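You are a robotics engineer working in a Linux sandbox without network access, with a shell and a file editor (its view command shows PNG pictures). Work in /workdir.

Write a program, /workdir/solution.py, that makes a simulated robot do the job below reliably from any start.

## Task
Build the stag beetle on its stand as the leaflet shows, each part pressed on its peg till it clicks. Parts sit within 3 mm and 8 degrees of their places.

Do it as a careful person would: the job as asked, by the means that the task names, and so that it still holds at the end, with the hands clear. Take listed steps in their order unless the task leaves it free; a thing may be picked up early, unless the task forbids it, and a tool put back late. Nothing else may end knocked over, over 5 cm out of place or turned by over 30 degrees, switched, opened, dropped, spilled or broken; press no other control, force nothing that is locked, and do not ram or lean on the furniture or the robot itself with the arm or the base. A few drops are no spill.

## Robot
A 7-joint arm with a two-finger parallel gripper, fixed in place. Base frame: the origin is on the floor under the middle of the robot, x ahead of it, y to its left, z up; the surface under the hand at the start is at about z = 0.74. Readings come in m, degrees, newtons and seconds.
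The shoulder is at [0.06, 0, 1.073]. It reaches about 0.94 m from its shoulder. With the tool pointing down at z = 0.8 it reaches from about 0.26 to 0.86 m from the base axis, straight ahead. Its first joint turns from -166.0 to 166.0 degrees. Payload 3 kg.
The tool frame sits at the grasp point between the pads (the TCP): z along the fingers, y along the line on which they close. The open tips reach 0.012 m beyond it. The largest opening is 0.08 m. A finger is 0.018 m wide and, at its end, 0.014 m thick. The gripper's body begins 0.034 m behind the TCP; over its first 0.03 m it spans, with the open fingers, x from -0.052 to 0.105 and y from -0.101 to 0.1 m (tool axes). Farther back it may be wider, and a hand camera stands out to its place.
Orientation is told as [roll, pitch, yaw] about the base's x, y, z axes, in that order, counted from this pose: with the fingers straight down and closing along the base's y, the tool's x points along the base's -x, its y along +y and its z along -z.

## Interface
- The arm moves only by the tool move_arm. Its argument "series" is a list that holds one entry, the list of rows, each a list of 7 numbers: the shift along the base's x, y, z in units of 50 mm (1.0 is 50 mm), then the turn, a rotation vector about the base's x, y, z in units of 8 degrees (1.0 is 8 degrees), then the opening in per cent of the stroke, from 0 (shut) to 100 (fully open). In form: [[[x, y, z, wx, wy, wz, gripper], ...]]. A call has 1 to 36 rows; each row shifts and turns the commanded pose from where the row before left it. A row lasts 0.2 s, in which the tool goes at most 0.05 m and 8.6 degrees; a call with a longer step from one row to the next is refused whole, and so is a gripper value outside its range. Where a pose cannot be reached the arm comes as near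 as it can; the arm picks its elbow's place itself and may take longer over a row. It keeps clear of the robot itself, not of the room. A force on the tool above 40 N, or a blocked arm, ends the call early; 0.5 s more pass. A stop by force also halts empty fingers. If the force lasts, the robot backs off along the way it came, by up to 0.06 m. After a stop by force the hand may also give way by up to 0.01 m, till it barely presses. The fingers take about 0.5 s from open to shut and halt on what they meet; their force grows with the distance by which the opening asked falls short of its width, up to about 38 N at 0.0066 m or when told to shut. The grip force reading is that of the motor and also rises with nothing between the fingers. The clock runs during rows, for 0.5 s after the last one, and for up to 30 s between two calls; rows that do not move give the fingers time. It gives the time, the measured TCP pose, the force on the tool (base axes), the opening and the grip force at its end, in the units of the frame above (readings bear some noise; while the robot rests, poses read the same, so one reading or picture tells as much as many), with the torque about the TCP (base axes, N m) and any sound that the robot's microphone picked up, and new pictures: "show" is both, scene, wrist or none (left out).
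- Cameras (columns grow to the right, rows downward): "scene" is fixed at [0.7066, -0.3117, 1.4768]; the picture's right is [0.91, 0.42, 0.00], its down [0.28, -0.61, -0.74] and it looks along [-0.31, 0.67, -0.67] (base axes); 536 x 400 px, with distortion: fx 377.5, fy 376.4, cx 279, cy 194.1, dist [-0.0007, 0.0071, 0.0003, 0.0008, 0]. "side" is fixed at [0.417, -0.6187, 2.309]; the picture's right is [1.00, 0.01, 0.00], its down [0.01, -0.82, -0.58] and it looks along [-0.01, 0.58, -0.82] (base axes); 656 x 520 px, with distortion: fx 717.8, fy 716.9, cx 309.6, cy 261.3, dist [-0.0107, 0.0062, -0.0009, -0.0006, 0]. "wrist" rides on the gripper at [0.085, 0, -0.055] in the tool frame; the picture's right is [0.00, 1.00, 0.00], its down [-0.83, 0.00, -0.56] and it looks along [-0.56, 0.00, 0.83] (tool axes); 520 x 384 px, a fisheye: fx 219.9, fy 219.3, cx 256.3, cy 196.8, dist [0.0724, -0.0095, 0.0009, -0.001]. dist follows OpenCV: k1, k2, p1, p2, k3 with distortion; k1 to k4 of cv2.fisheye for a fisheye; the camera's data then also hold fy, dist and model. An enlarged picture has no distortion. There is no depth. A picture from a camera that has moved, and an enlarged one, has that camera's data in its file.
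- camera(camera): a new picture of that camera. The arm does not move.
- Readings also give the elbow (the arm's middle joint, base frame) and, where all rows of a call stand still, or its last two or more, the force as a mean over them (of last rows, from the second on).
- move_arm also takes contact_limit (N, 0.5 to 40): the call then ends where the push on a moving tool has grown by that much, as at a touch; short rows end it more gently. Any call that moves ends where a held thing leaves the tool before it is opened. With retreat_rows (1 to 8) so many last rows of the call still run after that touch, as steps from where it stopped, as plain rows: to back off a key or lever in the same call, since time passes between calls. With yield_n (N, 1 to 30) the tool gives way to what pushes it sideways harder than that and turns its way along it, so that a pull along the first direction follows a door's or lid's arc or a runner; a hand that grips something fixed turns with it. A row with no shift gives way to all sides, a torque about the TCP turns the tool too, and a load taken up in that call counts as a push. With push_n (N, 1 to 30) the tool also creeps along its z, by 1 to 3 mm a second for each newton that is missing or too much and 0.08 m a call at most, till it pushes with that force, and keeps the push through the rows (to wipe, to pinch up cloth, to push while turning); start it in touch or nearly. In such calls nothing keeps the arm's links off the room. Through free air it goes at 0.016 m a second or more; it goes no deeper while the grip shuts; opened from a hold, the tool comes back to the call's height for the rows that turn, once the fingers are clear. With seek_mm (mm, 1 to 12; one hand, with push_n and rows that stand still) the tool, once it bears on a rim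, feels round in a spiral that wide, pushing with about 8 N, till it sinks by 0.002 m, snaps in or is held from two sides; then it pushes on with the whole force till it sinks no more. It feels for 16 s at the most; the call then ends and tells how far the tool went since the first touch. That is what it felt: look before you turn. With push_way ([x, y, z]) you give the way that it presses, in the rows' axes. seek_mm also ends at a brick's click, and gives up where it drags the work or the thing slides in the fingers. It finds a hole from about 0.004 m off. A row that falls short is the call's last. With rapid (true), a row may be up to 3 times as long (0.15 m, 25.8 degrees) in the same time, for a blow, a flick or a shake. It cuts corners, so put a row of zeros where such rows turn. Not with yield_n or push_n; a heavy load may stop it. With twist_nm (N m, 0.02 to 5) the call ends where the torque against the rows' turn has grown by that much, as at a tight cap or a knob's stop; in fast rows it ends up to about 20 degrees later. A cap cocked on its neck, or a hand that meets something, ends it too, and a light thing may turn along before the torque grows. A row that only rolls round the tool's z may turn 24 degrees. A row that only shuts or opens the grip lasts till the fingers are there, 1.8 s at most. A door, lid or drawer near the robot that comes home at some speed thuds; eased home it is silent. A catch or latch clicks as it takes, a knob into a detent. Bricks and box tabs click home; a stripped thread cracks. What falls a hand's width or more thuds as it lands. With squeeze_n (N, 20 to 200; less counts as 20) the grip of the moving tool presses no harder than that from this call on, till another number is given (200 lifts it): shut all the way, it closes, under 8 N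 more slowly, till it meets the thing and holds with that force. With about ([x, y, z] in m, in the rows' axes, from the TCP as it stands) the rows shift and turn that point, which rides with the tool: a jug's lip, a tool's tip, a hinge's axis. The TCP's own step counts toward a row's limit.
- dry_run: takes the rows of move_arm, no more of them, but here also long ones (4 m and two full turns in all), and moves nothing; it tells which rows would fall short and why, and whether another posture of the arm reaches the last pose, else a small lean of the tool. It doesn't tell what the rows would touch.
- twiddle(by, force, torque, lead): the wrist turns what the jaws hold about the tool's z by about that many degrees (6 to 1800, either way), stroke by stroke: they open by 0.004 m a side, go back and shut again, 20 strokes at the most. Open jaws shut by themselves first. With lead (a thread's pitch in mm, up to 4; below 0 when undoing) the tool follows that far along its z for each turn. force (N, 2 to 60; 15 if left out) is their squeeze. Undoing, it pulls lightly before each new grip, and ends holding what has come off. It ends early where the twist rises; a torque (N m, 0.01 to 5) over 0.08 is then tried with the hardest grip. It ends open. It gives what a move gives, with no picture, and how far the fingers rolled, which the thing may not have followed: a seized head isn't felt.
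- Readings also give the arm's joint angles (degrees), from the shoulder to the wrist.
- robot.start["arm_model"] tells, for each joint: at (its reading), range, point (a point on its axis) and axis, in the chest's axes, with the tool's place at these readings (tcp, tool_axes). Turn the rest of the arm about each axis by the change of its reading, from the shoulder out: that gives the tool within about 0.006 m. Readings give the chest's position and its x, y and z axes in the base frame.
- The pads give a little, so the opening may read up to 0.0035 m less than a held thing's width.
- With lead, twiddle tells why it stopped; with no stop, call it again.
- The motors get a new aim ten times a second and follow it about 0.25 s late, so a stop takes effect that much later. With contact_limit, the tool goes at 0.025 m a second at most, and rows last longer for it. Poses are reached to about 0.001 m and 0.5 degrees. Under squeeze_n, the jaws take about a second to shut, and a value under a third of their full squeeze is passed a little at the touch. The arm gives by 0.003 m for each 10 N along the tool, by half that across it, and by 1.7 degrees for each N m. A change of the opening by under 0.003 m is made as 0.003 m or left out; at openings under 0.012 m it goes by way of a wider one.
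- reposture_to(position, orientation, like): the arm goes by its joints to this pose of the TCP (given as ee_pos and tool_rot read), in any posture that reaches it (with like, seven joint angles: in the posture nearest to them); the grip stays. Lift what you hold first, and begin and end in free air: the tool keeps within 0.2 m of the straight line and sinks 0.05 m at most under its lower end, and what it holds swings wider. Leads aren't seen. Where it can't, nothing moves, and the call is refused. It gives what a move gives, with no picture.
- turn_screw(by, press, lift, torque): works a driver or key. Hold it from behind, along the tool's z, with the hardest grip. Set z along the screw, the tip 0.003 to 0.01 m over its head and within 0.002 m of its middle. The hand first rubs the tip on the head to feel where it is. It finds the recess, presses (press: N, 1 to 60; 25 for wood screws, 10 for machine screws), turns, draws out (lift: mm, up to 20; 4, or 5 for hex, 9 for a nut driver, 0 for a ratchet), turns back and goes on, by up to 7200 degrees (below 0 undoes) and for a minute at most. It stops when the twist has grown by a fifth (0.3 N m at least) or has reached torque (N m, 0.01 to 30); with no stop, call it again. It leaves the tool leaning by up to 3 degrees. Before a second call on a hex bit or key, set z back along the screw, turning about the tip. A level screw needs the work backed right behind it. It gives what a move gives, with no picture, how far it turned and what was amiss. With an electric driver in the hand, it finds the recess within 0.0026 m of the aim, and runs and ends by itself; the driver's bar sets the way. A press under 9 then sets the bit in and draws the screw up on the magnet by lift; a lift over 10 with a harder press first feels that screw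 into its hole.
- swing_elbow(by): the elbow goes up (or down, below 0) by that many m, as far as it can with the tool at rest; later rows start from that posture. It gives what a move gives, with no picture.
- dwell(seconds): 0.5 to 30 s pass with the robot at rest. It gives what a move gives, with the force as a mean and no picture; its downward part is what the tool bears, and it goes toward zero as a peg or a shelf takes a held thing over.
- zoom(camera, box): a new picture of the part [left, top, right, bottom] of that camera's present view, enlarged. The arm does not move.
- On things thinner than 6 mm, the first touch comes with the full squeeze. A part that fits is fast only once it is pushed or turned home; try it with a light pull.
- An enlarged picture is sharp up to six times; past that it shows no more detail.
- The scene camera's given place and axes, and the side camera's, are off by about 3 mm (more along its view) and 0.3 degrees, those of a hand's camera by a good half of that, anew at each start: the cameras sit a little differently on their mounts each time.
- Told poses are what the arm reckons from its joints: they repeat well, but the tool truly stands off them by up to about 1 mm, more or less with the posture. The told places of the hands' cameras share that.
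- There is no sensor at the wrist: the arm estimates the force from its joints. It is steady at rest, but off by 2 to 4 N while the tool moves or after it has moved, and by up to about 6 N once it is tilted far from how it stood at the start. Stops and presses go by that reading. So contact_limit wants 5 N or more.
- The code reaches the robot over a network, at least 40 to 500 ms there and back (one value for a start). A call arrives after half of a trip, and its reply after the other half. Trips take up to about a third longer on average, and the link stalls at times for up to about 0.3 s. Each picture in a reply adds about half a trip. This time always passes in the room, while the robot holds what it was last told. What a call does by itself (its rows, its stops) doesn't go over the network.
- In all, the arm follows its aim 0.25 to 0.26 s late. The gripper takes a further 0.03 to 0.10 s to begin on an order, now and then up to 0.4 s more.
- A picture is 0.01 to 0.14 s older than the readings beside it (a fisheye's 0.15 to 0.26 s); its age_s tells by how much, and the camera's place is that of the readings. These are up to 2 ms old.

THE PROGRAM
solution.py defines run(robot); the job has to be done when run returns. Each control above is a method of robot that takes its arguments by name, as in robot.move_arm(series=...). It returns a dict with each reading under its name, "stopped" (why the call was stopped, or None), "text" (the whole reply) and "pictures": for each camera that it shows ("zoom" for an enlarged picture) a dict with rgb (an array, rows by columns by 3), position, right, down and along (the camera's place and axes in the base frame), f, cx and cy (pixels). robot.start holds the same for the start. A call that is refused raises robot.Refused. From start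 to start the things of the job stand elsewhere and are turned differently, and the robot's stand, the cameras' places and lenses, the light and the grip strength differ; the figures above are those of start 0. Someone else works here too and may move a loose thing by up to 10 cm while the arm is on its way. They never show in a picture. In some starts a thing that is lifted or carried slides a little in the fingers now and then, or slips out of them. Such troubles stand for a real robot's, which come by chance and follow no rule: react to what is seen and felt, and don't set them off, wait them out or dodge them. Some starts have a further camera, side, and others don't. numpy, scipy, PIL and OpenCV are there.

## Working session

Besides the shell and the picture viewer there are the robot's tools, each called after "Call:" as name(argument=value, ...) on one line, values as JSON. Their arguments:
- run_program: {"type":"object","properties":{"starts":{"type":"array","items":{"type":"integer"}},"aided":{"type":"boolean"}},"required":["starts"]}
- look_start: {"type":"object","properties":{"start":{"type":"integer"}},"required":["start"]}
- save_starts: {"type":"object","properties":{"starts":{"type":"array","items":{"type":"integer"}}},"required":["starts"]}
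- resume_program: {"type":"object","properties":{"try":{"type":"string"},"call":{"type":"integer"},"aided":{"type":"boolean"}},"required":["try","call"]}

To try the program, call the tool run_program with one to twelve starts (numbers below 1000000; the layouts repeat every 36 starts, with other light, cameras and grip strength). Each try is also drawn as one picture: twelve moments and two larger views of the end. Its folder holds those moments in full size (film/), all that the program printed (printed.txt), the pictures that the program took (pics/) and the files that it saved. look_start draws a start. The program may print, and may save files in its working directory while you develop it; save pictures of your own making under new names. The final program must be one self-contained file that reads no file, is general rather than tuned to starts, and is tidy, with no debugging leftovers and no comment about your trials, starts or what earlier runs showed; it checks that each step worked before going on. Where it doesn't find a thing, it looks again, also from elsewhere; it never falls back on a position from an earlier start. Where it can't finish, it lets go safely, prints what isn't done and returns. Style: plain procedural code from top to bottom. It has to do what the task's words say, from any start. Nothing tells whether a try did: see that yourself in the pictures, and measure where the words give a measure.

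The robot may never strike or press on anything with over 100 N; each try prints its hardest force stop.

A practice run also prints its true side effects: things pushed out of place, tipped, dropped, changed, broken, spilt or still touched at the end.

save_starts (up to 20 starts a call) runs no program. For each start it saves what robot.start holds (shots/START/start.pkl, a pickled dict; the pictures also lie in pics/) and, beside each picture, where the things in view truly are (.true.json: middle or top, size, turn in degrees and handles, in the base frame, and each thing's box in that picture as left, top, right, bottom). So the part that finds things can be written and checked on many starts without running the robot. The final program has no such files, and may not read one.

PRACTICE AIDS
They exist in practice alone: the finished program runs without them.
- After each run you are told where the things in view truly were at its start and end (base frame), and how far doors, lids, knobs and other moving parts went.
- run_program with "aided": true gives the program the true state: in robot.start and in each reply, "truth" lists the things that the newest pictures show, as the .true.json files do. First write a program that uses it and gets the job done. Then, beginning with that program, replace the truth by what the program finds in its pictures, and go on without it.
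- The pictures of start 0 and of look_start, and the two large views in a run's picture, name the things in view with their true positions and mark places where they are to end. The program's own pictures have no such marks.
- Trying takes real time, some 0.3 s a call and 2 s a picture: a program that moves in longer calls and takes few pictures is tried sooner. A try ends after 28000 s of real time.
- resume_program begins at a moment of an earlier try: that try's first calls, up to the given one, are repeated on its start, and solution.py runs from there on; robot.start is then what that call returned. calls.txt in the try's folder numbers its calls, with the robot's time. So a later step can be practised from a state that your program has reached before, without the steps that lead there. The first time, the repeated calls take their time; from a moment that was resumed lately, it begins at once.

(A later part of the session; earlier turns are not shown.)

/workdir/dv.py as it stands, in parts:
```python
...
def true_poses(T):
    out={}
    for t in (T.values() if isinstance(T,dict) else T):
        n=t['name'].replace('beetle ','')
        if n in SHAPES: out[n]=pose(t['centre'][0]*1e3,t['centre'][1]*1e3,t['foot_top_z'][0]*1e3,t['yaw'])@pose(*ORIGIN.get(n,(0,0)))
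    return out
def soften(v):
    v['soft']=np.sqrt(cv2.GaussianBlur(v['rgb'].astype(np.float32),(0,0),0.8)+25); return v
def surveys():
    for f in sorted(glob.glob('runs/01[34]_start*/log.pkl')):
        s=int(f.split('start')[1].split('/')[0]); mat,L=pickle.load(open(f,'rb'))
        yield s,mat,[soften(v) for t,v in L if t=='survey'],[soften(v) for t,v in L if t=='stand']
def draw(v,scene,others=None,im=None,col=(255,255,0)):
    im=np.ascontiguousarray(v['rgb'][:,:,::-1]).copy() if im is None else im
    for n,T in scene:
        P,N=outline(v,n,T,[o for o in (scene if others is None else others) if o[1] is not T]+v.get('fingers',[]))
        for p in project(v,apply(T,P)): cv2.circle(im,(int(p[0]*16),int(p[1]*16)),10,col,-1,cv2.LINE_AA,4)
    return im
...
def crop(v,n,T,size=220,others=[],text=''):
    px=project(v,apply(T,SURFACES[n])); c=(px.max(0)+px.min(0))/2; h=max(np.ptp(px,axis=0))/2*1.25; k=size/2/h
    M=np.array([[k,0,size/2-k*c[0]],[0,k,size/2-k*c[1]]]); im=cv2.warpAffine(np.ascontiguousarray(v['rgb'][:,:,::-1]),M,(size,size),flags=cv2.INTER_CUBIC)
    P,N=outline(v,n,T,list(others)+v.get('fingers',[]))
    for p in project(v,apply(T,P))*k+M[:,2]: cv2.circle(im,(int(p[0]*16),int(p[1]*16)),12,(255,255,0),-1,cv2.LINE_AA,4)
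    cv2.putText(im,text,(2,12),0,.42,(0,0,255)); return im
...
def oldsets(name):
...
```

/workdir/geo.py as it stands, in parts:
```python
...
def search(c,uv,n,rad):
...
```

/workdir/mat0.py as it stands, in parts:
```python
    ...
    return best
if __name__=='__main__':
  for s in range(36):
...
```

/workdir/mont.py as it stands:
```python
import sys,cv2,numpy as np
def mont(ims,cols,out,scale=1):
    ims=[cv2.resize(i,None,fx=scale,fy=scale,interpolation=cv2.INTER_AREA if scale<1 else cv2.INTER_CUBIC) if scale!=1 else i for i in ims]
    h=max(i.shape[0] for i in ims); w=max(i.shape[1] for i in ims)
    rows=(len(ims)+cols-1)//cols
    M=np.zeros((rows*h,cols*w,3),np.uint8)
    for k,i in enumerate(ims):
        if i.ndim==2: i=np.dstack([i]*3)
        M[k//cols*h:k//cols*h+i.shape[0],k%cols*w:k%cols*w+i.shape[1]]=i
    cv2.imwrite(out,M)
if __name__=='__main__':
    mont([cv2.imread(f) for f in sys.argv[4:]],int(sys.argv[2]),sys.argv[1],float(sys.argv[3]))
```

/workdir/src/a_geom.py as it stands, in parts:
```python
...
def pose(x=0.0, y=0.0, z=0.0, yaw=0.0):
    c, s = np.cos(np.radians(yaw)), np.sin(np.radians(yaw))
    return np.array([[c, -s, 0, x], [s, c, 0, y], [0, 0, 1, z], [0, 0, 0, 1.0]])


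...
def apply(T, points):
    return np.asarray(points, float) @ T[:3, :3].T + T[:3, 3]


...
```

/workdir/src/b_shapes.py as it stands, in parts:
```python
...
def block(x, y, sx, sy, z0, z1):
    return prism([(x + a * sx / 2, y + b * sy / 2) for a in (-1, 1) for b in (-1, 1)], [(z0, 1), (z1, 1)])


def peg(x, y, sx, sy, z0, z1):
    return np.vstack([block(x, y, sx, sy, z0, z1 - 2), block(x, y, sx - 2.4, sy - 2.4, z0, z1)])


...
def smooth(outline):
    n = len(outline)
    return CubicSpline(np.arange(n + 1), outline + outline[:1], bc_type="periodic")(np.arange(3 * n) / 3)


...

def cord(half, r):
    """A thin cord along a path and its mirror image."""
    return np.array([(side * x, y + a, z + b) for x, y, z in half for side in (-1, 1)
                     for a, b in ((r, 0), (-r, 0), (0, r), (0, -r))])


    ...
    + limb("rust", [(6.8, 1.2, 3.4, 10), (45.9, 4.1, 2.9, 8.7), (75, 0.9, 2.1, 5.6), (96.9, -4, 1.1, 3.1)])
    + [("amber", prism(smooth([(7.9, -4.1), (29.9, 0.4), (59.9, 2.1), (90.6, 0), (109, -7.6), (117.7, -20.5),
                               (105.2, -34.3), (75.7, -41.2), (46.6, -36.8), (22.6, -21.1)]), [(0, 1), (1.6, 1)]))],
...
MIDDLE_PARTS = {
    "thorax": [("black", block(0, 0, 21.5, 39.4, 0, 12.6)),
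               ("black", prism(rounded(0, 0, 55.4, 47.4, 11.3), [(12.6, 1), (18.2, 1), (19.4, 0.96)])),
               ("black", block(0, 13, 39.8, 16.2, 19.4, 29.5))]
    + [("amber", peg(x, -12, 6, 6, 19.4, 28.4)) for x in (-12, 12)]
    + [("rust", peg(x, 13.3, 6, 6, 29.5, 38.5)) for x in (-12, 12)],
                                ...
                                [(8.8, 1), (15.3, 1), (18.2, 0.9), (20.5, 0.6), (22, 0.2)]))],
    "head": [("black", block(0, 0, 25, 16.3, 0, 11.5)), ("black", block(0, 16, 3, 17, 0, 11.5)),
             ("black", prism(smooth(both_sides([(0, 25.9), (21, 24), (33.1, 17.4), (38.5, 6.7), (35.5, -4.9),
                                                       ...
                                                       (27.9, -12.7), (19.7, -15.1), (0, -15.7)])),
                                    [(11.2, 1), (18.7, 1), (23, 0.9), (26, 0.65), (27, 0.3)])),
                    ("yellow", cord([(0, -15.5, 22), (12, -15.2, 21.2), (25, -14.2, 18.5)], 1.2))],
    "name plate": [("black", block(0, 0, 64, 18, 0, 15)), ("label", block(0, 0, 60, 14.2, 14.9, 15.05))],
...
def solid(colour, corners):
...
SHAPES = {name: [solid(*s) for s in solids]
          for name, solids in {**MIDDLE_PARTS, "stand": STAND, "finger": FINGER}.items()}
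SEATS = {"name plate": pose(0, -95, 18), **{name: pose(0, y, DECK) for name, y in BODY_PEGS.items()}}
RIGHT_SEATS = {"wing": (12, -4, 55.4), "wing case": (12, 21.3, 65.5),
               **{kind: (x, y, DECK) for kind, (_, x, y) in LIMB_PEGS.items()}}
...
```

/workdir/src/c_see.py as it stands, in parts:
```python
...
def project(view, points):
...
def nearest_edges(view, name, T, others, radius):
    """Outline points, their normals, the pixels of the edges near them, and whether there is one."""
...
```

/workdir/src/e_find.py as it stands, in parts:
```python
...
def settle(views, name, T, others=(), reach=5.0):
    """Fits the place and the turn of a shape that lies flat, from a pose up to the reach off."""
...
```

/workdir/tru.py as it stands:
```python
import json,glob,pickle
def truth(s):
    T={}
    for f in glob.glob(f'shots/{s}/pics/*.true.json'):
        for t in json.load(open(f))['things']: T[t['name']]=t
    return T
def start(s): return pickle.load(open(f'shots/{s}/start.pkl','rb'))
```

```bash
cd /workdir; cat > refit.py <<'E'
exec(open('dv.py').read())
import re
def entry(kind):
    s=open('src/b_shapes.py').read(); i=s.index('\n    "%s": '%kind)+len('\n    "%s": '%kind); m=re.search(r',\n(    "|\})',s[i:]); return s,i,i+m.start()
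def datasets(kind):
    out=[]
    names=[kind] if kind in MIDDLE_PARTS else ['left '+kind,'right '+kind]
    for n in names:
        out+=[(n,V,T) for V,T in oldsets(n)]
        for f in glob.glob('runs/015_*/log.pkl'):
            L=pickle.load(open(f,'rb'))
            if n in L: out.append((n,[soften(v) for v in L[n][1]],L[n][0]))
    return out
def refit(kind,radii=(8,6,4,3,3),write=True,sd=1.0):
    s,i,j=entry(kind); text=s[i:j]
    toks=list(re.finditer(r'(?<![\w.])-?\d+\.?\d*',text)); vals=np.array([float(t.group()) for t in toks])
    def fixed(t):
        before=text[:t.start()]; line=before[before.rfind('for '):] if 'for ' in before[-14:] else ''
        return t.group() in('0','1') or (before.rfind('peg(')>before.rfind(')')) or bool(line and kind=='thorax')
    free=[k for k,t in enumerate(toks) if not fixed(t)]
    isk=[0<vals[k]<1.0 and re.search(r'\(\d+\.?\d*, $',text[:toks[k].start()]) is not None and text[toks[k].end()]==')' and vals[k]>0.15 and text[:toks[k].start()].rfind('smooth([')<text[:toks[k].start()].rfind(']),')+text[:toks[k].start()].count('rounded') for k in free]
    def render(v,fmt):
        o=text
        for k,x,sc in sorted(zip(free,v,isk),reverse=True): o=o[:toks[k].start()]+fmt(x,sc,k)+o[toks[k].end():]
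        return o
    code=compile('('+render(vals[free],lambda x,sc,k:'_v[%d]'%free.index(k))+')','e','eval')
    def build(v): return eval(code,{**globals(),'_v':v})
    D=[(n,V,settle(V,n,T)) for n,V,T in datasets(kind)]
    x0=np.r_[vals[free],np.zeros(4*len(D))]; sig=np.r_[[0.04*sd if k else sd for k in isk],[1,1,1,.25]*len(D)]; x=x0.copy(); m=len(free)
    for rad in radii:
        raw=build(x[:m]); off=np.cumsum([0]+[len(c) for _,c in raw]); W=np.vstack([c for _,c in raw]); M=[]
        for g,(n,V,T) in enumerate(D):
            mir=np.array([-1 if n.startswith('left') else 1,1,1]); SHAPES[n]=[solid(c,p*mir) for c,p in raw]
            Tg=T@pose(*x[m+4*g:][[0,1,3,2]])
            for v in V:
                A=[];B=[];F=[]
                for k,(c,p) in enumerate(raw):
                    px=project(v,apply(Tg,p*mir)); a=cv2.convexHull(px.astype(np.float32),returnPoints=False)[:,0]; b=np.roll(a,-1); A.append(a+off[k]);B.append(b+off[k])
                A,B=np.concatenate(A),np.concatenate(B)
                P,N,q,ok=nearest_edges(v,n,Tg,v['fingers'],rad); P,N,q=P[ok]*mir,N[ok],q[ok]
                e=W[B]-W[A]; f=np.clip(np.einsum('ijk,jk->ij',P[:,None]-W[A],e)/((e*e).sum(1)+1e-9),0,1); d=np.linalg.norm(W[A]+f[...,None]*e-P[:,None],axis=2); k=d.argmin(1)
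                M.append((g,v,mir,A[k],B[k],f[np.arange(len(k)),k][:,None],N,q))
        def res(x):
            W=np.vstack([c for _,c in build(x[:m])])
            return np.concatenate([((project(v,apply(D[g][2]@pose(*x[m+4*g:][[0,1,3,2]]),(W[A]*(1-F)+W[B]*F)*mir))-q)*N).sum(1) for g,v,mir,A,B,F,N,q in M])
        r=res(x); J=np.stack([(res(x+d)-r)/1e-3 for d in 1e-3*np.eye(len(x))],1); st=0*x
        for _ in range(4):
            w=.1/(1+((r+J@st)/(rad*.4))**2)**2; st=-np.linalg.solve(J.T@(J*w[:,None])+np.diag(sig**-2),J.T@(w*r)+(x-x0)/sig**2)
        x=x+st
    new=render(x[:m],lambda x,sc,k:('%.2f' if sc else '%.1f')%x)
    print(kind,len(D),'median px %.2f 90%% %.2f'%tuple(np.percentile(abs(r),[50,90])),'dz',x[m+3::4].round(1),'max change',abs(x-x0)[:m].max().round(1))
    if write: s,i,j=entry(kind); open('src/b_shapes.py','w').write(s[:i]+new+s[j:])
    ims=[]
    for g,(n,V,T) in list(enumerate(D))[-1:]: ims+=[crop(v,n,T@pose(*x[m+4*g:][[0,1,3,2]]),290) for v in V]
    return (ims+[0*ims[0]]*6)[:6]
if __name__=='__main__':
    ims=[]
    for k in sys.argv[1:]: ims+=refit(k)
    mont(ims,6,'v/a.png')
E
cp src/b_shapes.py b_shapes.bak; time python3 refit.py thorax abdomen head "neck shield" "name plate"; sed -n '/^MIDDLE_PARTS/,/^}/p' src/b_shapes.py
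```

```text
thorax 4 median px 0.93 90% 2.47 dz [-0.2  0.1  0.2 -0.3] max change 2.3
abdomen 2 median px 0.64 90% 2.19 dz [-0.5 -0.2] max change 1.7
head 4 median px 0.74 90% 2.23 dz [-0.2  0.3  0.1  0. ] max change 1.5
neck shield 2 median px 0.68 90% 2.18 dz [-0.1  0.1] max change 1.5
name plate 3 median px 0.45 90% 1.54 dz [-0.7  0.  -0.2] max change 0.7
MIDDLE_PARTS = {
    "thorax": [("black", block(0, 0, 23.8, 37.5, 0, 12.6)),
               ("black", prism(rounded(0, 0, 54.8, 47.1, 11.4), [(12.3, 1), (18.2, 1), (17.8, 1.00)])),
               ("black", block(0, 13.3, 39.4, 14.9, 19.4, 28.9))]
    + [("amber", peg(x, -12, 6, 6, 19.4, 28.4)) for x in (-12, 11.9)]
    + [("rust", peg(x, 13.3, 6, 6, 29.5, 38.5)) for x in (-12, 11.9)],
    "abdomen": [("brown", block(0, 0, 31.1, 33.9, 0, 8.8)),
                ("brown", prism(smooth(both_sides([(0, 24.6), (16.9, 21.7), (23.0, 13.1), (23.8, -1.5), (20.1, -18.2),
                                                   (11.0, -30.5), (0, -35.1)])),
                                [(8.6, 1), (15.3, 1), (17.4, 0.9), (20.5, 0.6), (22.0, 0.2)]))],
    "head": [("black", block(0, 0, 25.2, 17.5, 0, 13.0)), ("black", block(0, 16.2, 3.4, 17.1, 0, 11.5)),
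             ("black", prism(smooth(both_sides([(0, 26.1), (21.6, 24.0), (33.4, 17.3), (38.6, 7.0), (35.8, -4.7),
                                                (21.8, -7.9), (0, -8.4)])),
                             [(10.8, 1), (18.1, 1), (20.4, 0.9), (22.6, 0.7), (24.0, 0.3)]))]
    + [("amber", knob(x, 11.6, 4.2, 20.5, 23.1)) for x in (-29.6, 29.5)],
    "neck shield": [("black", block(0, 0, 23.5, 21.6, 0, 11.2)),
                    ("black", prism(smooth(both_sides([(0, 13.1), (17.7, 11.8), (27.6, 8.1), (30.3, -2.8),
                                                       (27.8, -12.3), (19.7, -15.4), (0, -17.2)])),
                                    [(10.9, 1), (18.6, 1), (22.7, 0.9), (25.5, 0.7), (27.0, 0.3)])),
                    ("yellow", cord([(0, -15.3, 20.6), (12.6, -15.0, 20.6), (24.7, -13.3, 17.8)], 2.2))],
    "name plate": [("black", block(0, 0, 63.5, 17.7, 0, 14.4)), ("label", block(0, 0, 59.8, 13.8, 15.1, 15.7))],
}
real	0m5.187s
user	0m7.472s
sys	0m0.235s
```

View /workdir/v/a.png

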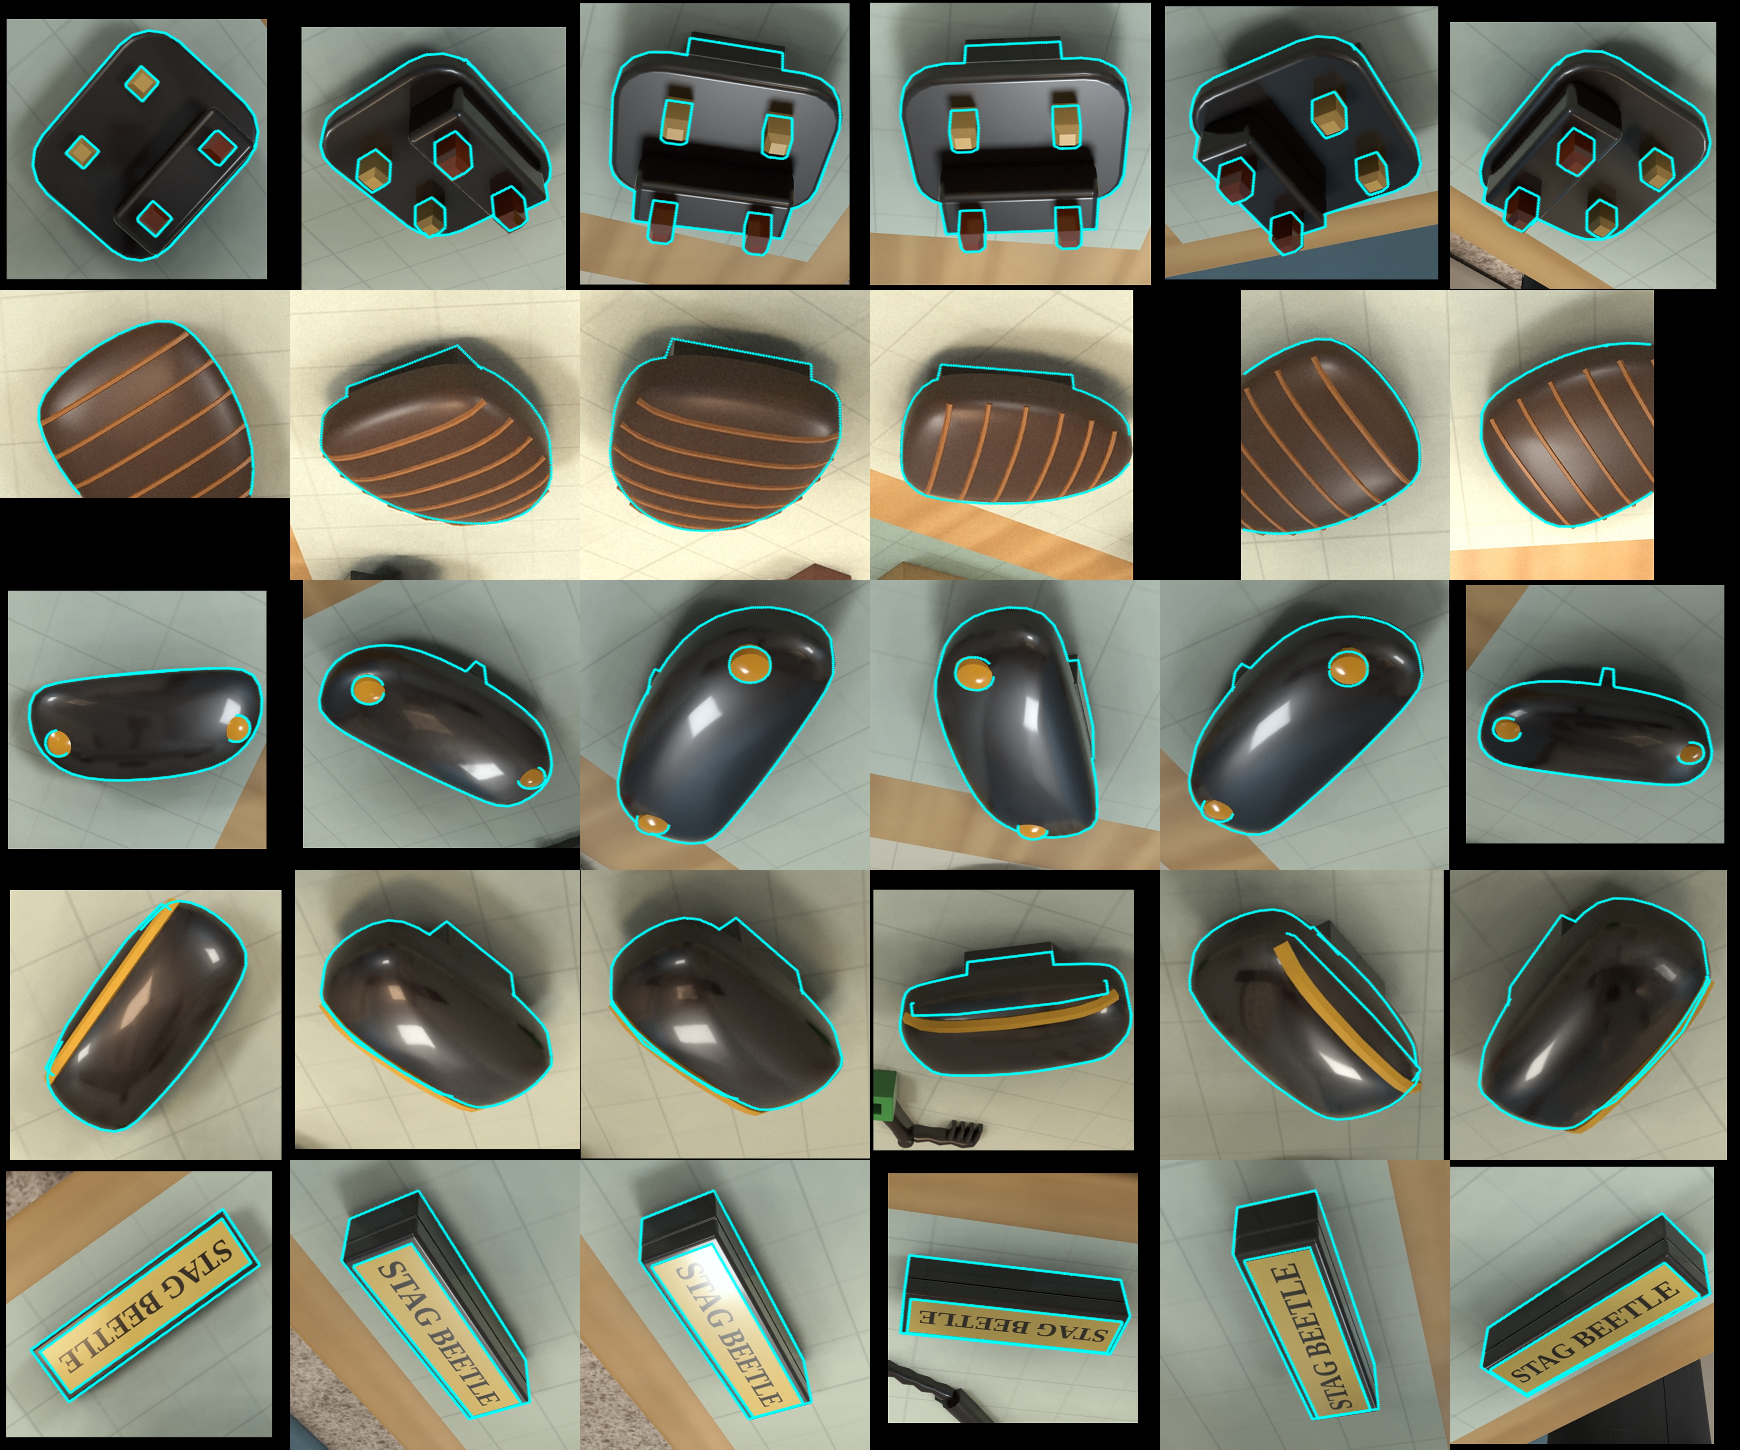

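```bash
cd /workdir; cp b_shapes.bak src/b_shapes.py; python3 - <<'E'
s=open('refit.py').read()
a=s.index("    def fixed(t):"); b=s.index("    def render")
s=s[:a]+'''    def fixed(t):
        before=text[:t.start()]
        return t.group() in('0','1') or (t.group()=='6' and before.rfind('peg(')>before.rfind(')')) or 'for x in' in before[-18:]
    free=[k for k,t in enumerate(toks) if not fixed(t)]
    isk=[0<vals[k]<1 and ', 1)' in text[text.rfind('[',0,toks[k].start()):toks[k].start()] for k in free]
'''+s[b:]
s=s.replace("D=[(n,V,settle(V,n,T)) for n,V,T in datasets(kind)]","D=[(n,V,settle(V,n,T)) for n,V,T in datasets(kind)]; D=[(n,[v],T) for n,V,T in D for v in V]")
s=s.replace("[1,1,1,.25]*len(D)","[.25,.25,.25,.12]*len(D)").replace("'dz',x[m+3::4].round(1),","'sd',x[m:].reshape(-1,4).std(0).round(2),").replace("list(enumerate(D))[-1:]","list(enumerate(D))[-6:]")
s=s.replace("radii=(8,6,4,3,3)","radii=(12,8,6,4,3,3,2)").replace("w=.1/","w=.3/")
s=s.replace("""        r=res(x); J=np.stack([(res(x+d)-r)/1e-3 for d in 1e-3*np.eye(len(x))],1); st=0*x""","""        r=res(x); st=0*x; J=np.zeros((len(r),len(x))); G=np.concatenate([[mm[0]]*len(mm[3]) for mm in M]).astype(int)
        for k in range(m): J[:,k]=(res(x+1e-3*np.eye(len(x))[k])-r)/1e-3
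        for k in range(4): d=0*x; d[m+k::4]=1e-3; J[np.arange(len(r)),m+4*G+k]=(res(x+d)-r)/1e-3""")
open('refit.py','w').write(s)
s=open('src/b_shapes.py').read()
s=s.replace("cord([(0, -15.5, 22), (12, -15.2, 21.2), (25, -14.2, 18.5)], 1.2)","cord([(0, -14.8, 24.8), (14, -14.6, 24.0), (26, -13.5, 21.0)], 1.5)")
s=s.replace("block(0, 0, 21.5, 39.4, 0, 12.6)","block(0, 0, 24, 38, 0, 12.6)").replace("block(0, 0, 25, 16.3, 0, 11.5)","block(0, 0, 25, 17.5, 0, 11.5)")
s=s.replace("[(11.2, 1), (18.7, 1), (23, 0.9), (26, 0.65), (27, 0.3)]","[(11.2, 1), (20.5, 1), (23.5, 0.9), (26, 0.65), (27, 0.3)]")
open('src/b_shapes.py','w').write(s)
E
python3 refit.py thorax abdomen head "neck shield" "name plate" > /dev/null; python3 refit.py thorax abdomen head "name plate" "neck shield"; cp v/a.png v/b.png;  python3 refit.py "hind leg" "middle leg" "front leg" jaw feeler wing "wing case"; sed -n '/^RIGHT_PARTS/,/^STAND/p' src/b_shapes.py; python3 -c "
import cv2,numpy as np
a=cv2.imread('v/a.png');b=cv2.imread('v/b.png'); cv2.imwrite('v/a.png',np.vstack([b[-290:],a[:290],a[-4*290:]]))"
```

```text
thorax 21 median px 0.28 90% 1.00 sd [0.27 0.27 0.1  0.18] max change 0.1
abdomen 10 median px 0.37 90% 1.06 sd [0.21 0.21 0.1  0.1 ] max change 0.5
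head 22 median px 0.32 90% 1.13 sd [0.24 0.2  0.1  0.12] max change 1.3
name plate 16 median px 0.16 90% 0.62 sd [0.28 0.22 0.06 0.1 ] max change 0.0
neck shield 10 median px 0.58 90% 1.73 sd [0.11 0.15 0.06 0.1 ] max change 1.0
hind leg 12 median px 0.39 90% 1.26 sd [0.34 0.26 0.14 0.06] max change 1.8
middle leg 12 median px 0.41 90% 1.34 sd [0.23 0.26 0.11 0.05] max change 1.2
front leg 12 median px 0.42 90% 1.55 sd [0.25 0.16 0.11 0.03] max change 2.0
jaw 20 median px 0.55 90% 1.55 sd [0.2  0.14 0.14 0.06] max change 4.1
feeler 16 median px 0.69 90% 1.70 sd [0.21 0.25 0.19 0.05] max change 1.4
wing 12 median px 0.35 90% 1.14 sd [0.19 0.16 0.07 0.06] max change 1.3
wing case 12 median px 0.35 90% 1.14 sd [0.26 0.23 0.13 0.05] max change 0.5
RIGHT_PARTS = {
    "hind leg": leg("blue",
                    [(6.7, -3.9, 3.6, 10.3), (13.9, -8.1, 5.3, 11.7), (21.6, -12.7, 6.0, 12.2), (29.2, -17.2, 5.4, 11.1),
                     (36.1, -21.3, 3.9, 9.5)], (37.7, -22.2, 4.0, 0, 9.1),
                    [(38.5, -26.3, 2.5, 8.2), (47.2, -70.2, 3.9, 7.8)], [(47.6, -70.7, 1.9, 4.9), (67.5, -101.4, 1.9, 3.6)]),
    "middle leg": leg("yellow",
                      [(6.9, -0.5, 3.8, 9.9), (14.9, -0.8, 5.3, 11.8), (23.7, -1.4, 6.1, 12.0), (32.4, -1.9, 5.3, 11.2),
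                       (40.4, -2.3, 3.9, 9.2)], (41.8, -2.4, 4.0, 0, 9.1),
                      [(44.1, -5.3, 2.5, 8.2), (67.4, -36.4, 3.9, 8.0)], [(67.8, -36.6, 1.9, 5.1), (96.5, -53.3, 1.8, 3.7)]),
    "front leg": leg("red",
                     [(6.7, 1.8, 3.5, 10.4), (13.1, 3.5, 5.0, 12.0), (20.4, 5.5, 5.9, 12.7), (27.9, 7.6, 5.2, 11.8),
                      (34.0, 9.2, 3.8, 10.1)], (36.0, 9.8, 4.0, 0, 9.4),
                     [(37.7, 13.4, 2.4, 8.6), (54.0, 47.7, 3.8, 8.2)], [(55.0, 47.6, 0.9, 6.0), (72.5, 71.4, 2.0, 4.7)]),
    "jaw": hub("rust")
    + limb("rust", [(0.8, 6.2, 4.6, 11.1), (9.2, 18.4, 6.0, 12.4), (16.3, 30.8, 5.5, 11.7), (17.8, 41.8, 4.9, 11.3),
                    (16.2, 52.1, 4.1, 10.1), (9.1, 64.8, 3.6, 7.6), (-1.8, 72.5, 0.7, 4.2)])
    + limb("rust", [(12.8, 39.8, 4.0, 11.1), (-0.1, 43.0, -0.0, 2.8)]) + limb("rust", [(12.1, 55.9, 1.8, 5.8), (-0.5, 58.3, 0.6, 3.6)]),
    "feeler": leg("green", [(6.7, 2.6, 2.3, 9.2), (25.9, 10.3, 2.3, 8.2)], (27.0, 10.7, 2.8, 0, 8.4),
                  [(27.5, 13.3, 1.8, 6.2), (29.0, 25.8, 1.7, 5.8)], [(25.6, 25.9, 4.7, 6.8), (27.5, 37.1, 5.0, 4.7)]),
    "wing": hub("amber")
    + limb("rust", [(6.9, 1.0, 3.3, 11.0), (45.0, 4.5, 3.1, 8.3), (74.0, 1.2, 1.7, 6.2), (96.7, -3.7, 1.0, 3.0)])
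    + [("amber", prism(smooth([(7.7, -3.2), (29.8, 0.3), (59.8, 1.9), (90.4, 0), (108.8, -7.9), (117.4, -21.2),
                               (103.9, -35.1), (75.0, -41.0), (47.7, -37.0), (22.4, -20.9)]), [(0, 1), (1.8, 1)]))],
    "wing case": hub("rust") + limb("rust", [(7.2, 0.1, 4.7, 10.6), (16.0, 1.5, 5.8, 10.4)])
    + [("rust", prism(smooth([(11.5, 0.8), (22.2, 14.4), (44.6, 24.6), (71.9, 28.0), (93.9, 21.2), (104.8, 10.7),
                              (94.7, -0.2), (72.4, -9.0), (44.1, -11.9), (20.9, -8.6)]),
                      [(0, 1), (8.0, 1), (11.2, 0.94), (14.0, 0.57), (16.0, 0.20)]))],
}

MIDDLE_PARTS = {
    "thorax": [("black", block(0, 0, 23.8, 37.9, 0, 12.6)),
               ("black", prism(rounded(0, 0, 55.4, 47.5, 11.4), [(12.6, 1), (16.6, 1), (17.5, 0.99)])),
               ("black", block(0, 13.0, 38.6, 14.8, 19.4, 29.1))]
    + [("amber", peg(x, -12.0, 6, 6, 18.1, 27.3)) for x in (-12, 12)]
    + [("rust", peg(x, 13.0, 6, 6, 29.6, 38.7)) for x in (-12, 12)],
    "abdomen": [("brown", block(0, 0, 30.5, 35.7, 0, 8.8)),
                ("brown", prism(smooth(both_sides([(0, 25.2), (16.8, 22.3), (22.9, 13.2), (23.6, -1.4), (19.6, -18.3),
                                                   (10.1, -30.6), (0, -34.4)])),
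                                [(8.0, 1), (15.5, 1), (17.9, 0.91), (20.5, 0.60), (22.0, 0.20)]))],
    "head": [("black", block(0, 0, 29.3, 17.8, 0, 11.9)), ("black", block(0, 15.4, 3.3, 16.7, 0, 11.5)),
             ("black", prism(smooth(both_sides([(0, 26.3), (22.3, 24.0), (33.9, 17.0), (38.6, 7.1), (36.5, -4.0),
                                                (24.6, -7.7), (0, -8.4)])),
                             [(11.0, 1), (17.6, 1), (20.1, 0.94), (22.6, 0.73), (24.0, 0.30)]))]
    + [("amber", knob(x, 11.7, 4.4, 20.5, 22.8)) for x in (-29.3, 29.3)],
    "neck shield": [("black", block(0, 0, 23.4, 20.5, 0, 11.2)),
                    ("black", prism(smooth(both_sides([(0, 12.3), (18.4, 11.3), (28.0, 7.2), (30.4, -3.1),
                                                       (28.4, -11.9), (21.1, -15.9), (0, -16.7)])),
                                    [(11.0, 1), (18.4, 1), (22.5, 0.89), (24.7, 0.77), (27.0, 0.30)])),
                    ("yellow", cord([(0, -15.2, 26.0), (17.8, -15.3, 25.0), (28.8, -15.1, 20.1)], -0.1))],
    "name plate": [("black", block(0, 0, 63.5, 17.7, 0, 14.4)), ("label", block(0, 0, 59.9, 14.0, 15.2, 15.3))],
}

STAND = ([("wood", prism(rounded(0, 0, 110, 225, 20), [(0, 1), (18, 1)])),
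```

View /workdir/v/a.png

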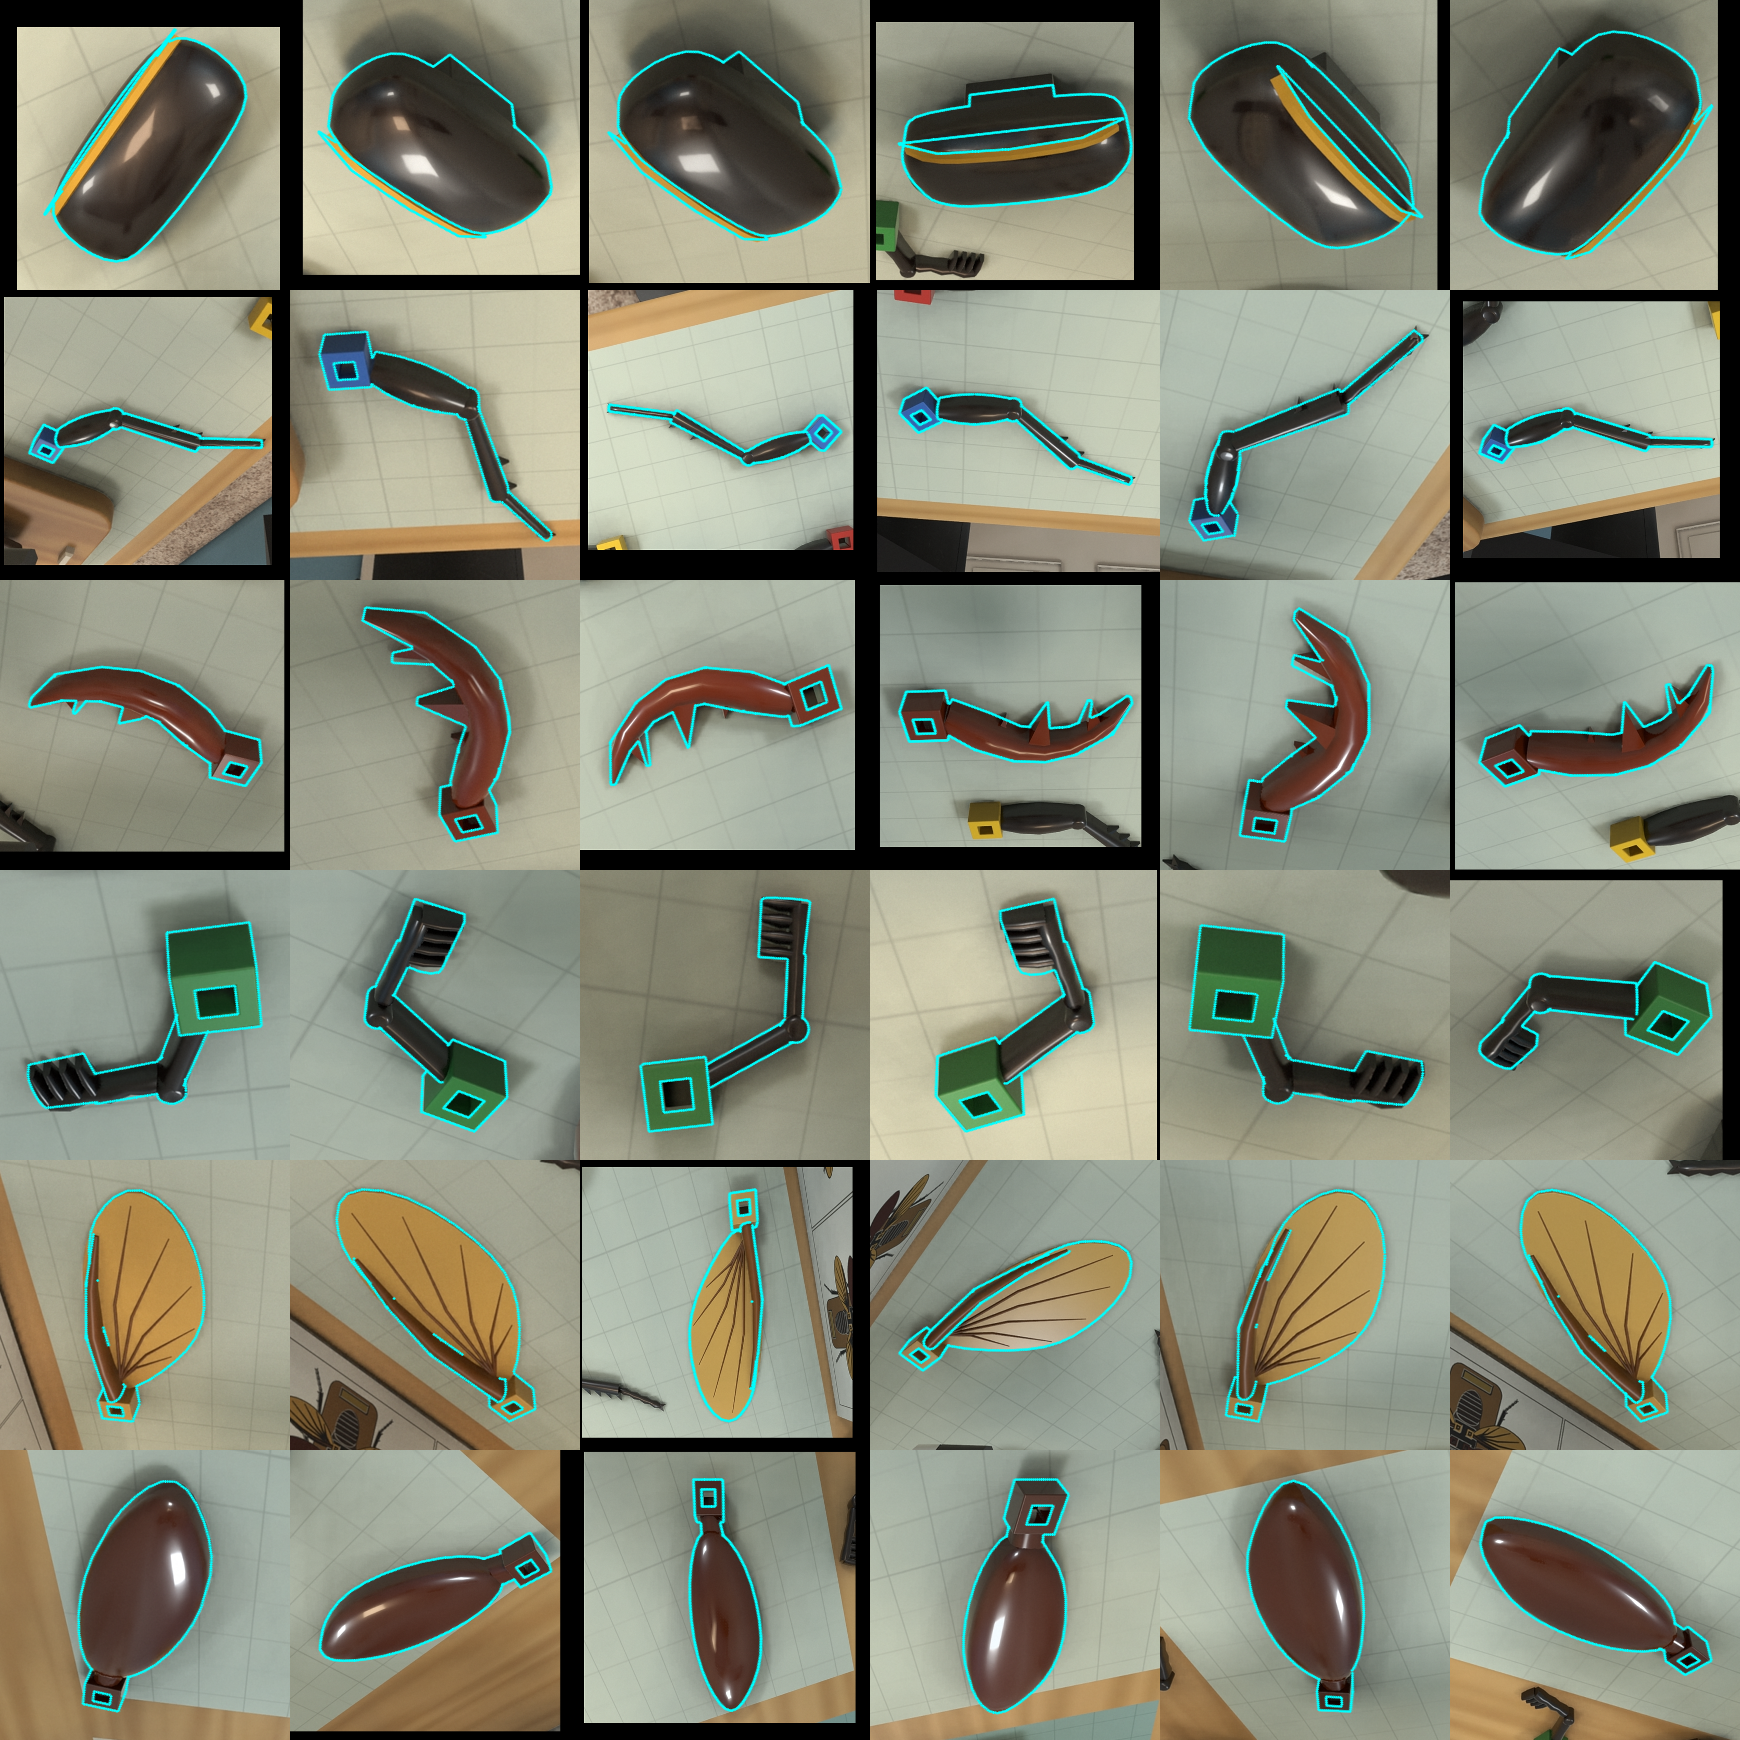

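```bash
cd /workdir; python3 - <<'E'
import re
s=open('src/b_shapes.py').read()
a=s.index("def cord"); b=s.index("def hub")
s=s[:a]+'''def stripe(colour, half, r):
    """A thin square band along a path and its mirror image."""
    path = [(-x, y, z) for x, y, z in half[:0:-1]] + half
    rings = [[(x, y + a, z + b) for a in (-r, r) for b in (-r, r)] for x, y, z in path]
    return [(colour, np.vstack(pair)) for pair in zip(rings, rings[1:])]


'''+s[b:]
a=s.index('''(27.0, 0.30)])),\n                    ("yellow"'''); b=s.index('''    "name plate"''')
s=s[:a]+'''(27.0, 0.30)]))]
    + stripe("yellow", [(0, -14.4, 25.6), (16, -14.2, 24.6), (26.5, -13.2, 21.2)], 1.3),
'''+s[b:]
s=s.replace("[(12.6, 1), (16.6, 1), (17.5, 0.99)]","[(12.6, 1), (17, 1), (18, 0.97)]").replace("14.8, 19.4, 29.1","14.8, 18, 29.3").replace("6, 6, 18.1, 27.3","6, 6, 18, 27.2").replace("6, 6, 29.6, 38.7","6, 6, 29.5, 38.7")
s=s.replace('"wing": (12, -4, 55.4), "wing case": (12, 21.3, 65.5)','"wing": (12, -4, 54), "wing case": (12, 21, 65.5)')
s=s.replace("(55.0, 47.6, 0.9, 6.0), (72.5, 71.4, 2.0, 4.7)","(54.3, 48.1, 1.9, 5.1), (72.5, 71.4, 1.9, 3.7)").replace("-0.0, 2.8","0.3, 2.8").replace("63.5, 17.7, 0, 14.4","63.6, 17.7, 0, 14.6").replace("15.2, 15.3","15, 15.2")
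open('src/b_shapes.py','w').write(s)
E
python3 refit.py "neck shield" >/dev/null;python3 refit.py "neck shield"; grep -A5 '^    "neck shield"' src/b_shapes.py
```

```text
neck shield 10 median px 0.39 90% 1.50 sd [0.11 0.13 0.08 0.09] max change 0.9
    "neck shield": [("black", block(0, 0, 23.4, 20.4, 0, 11.2)),
                    ("black", prism(smooth(both_sides([(0, 12.2), (18.4, 11.3), (28.0, 7.1), (30.4, -3.1),
                                                       (28.3, -12.1), (20.2, -17.1), (0, -18.4)])),
                                    [(11.0, 1), (17.6, 1), (22.0, 0.91), (24.0, 0.79), (27.0, 0.30)]))]
    + stripe("yellow", [(0, -13.7, 25.7), (18.0, -13.7, 24.6), (27.0, -13.7, 20.3)], 1.0),
    "name plate": [("black", block(0, 0, 63.6, 17.7, 0, 14.6)), ("label", block(0, 0, 59.9, 14.0, 15, 15.2))],
```

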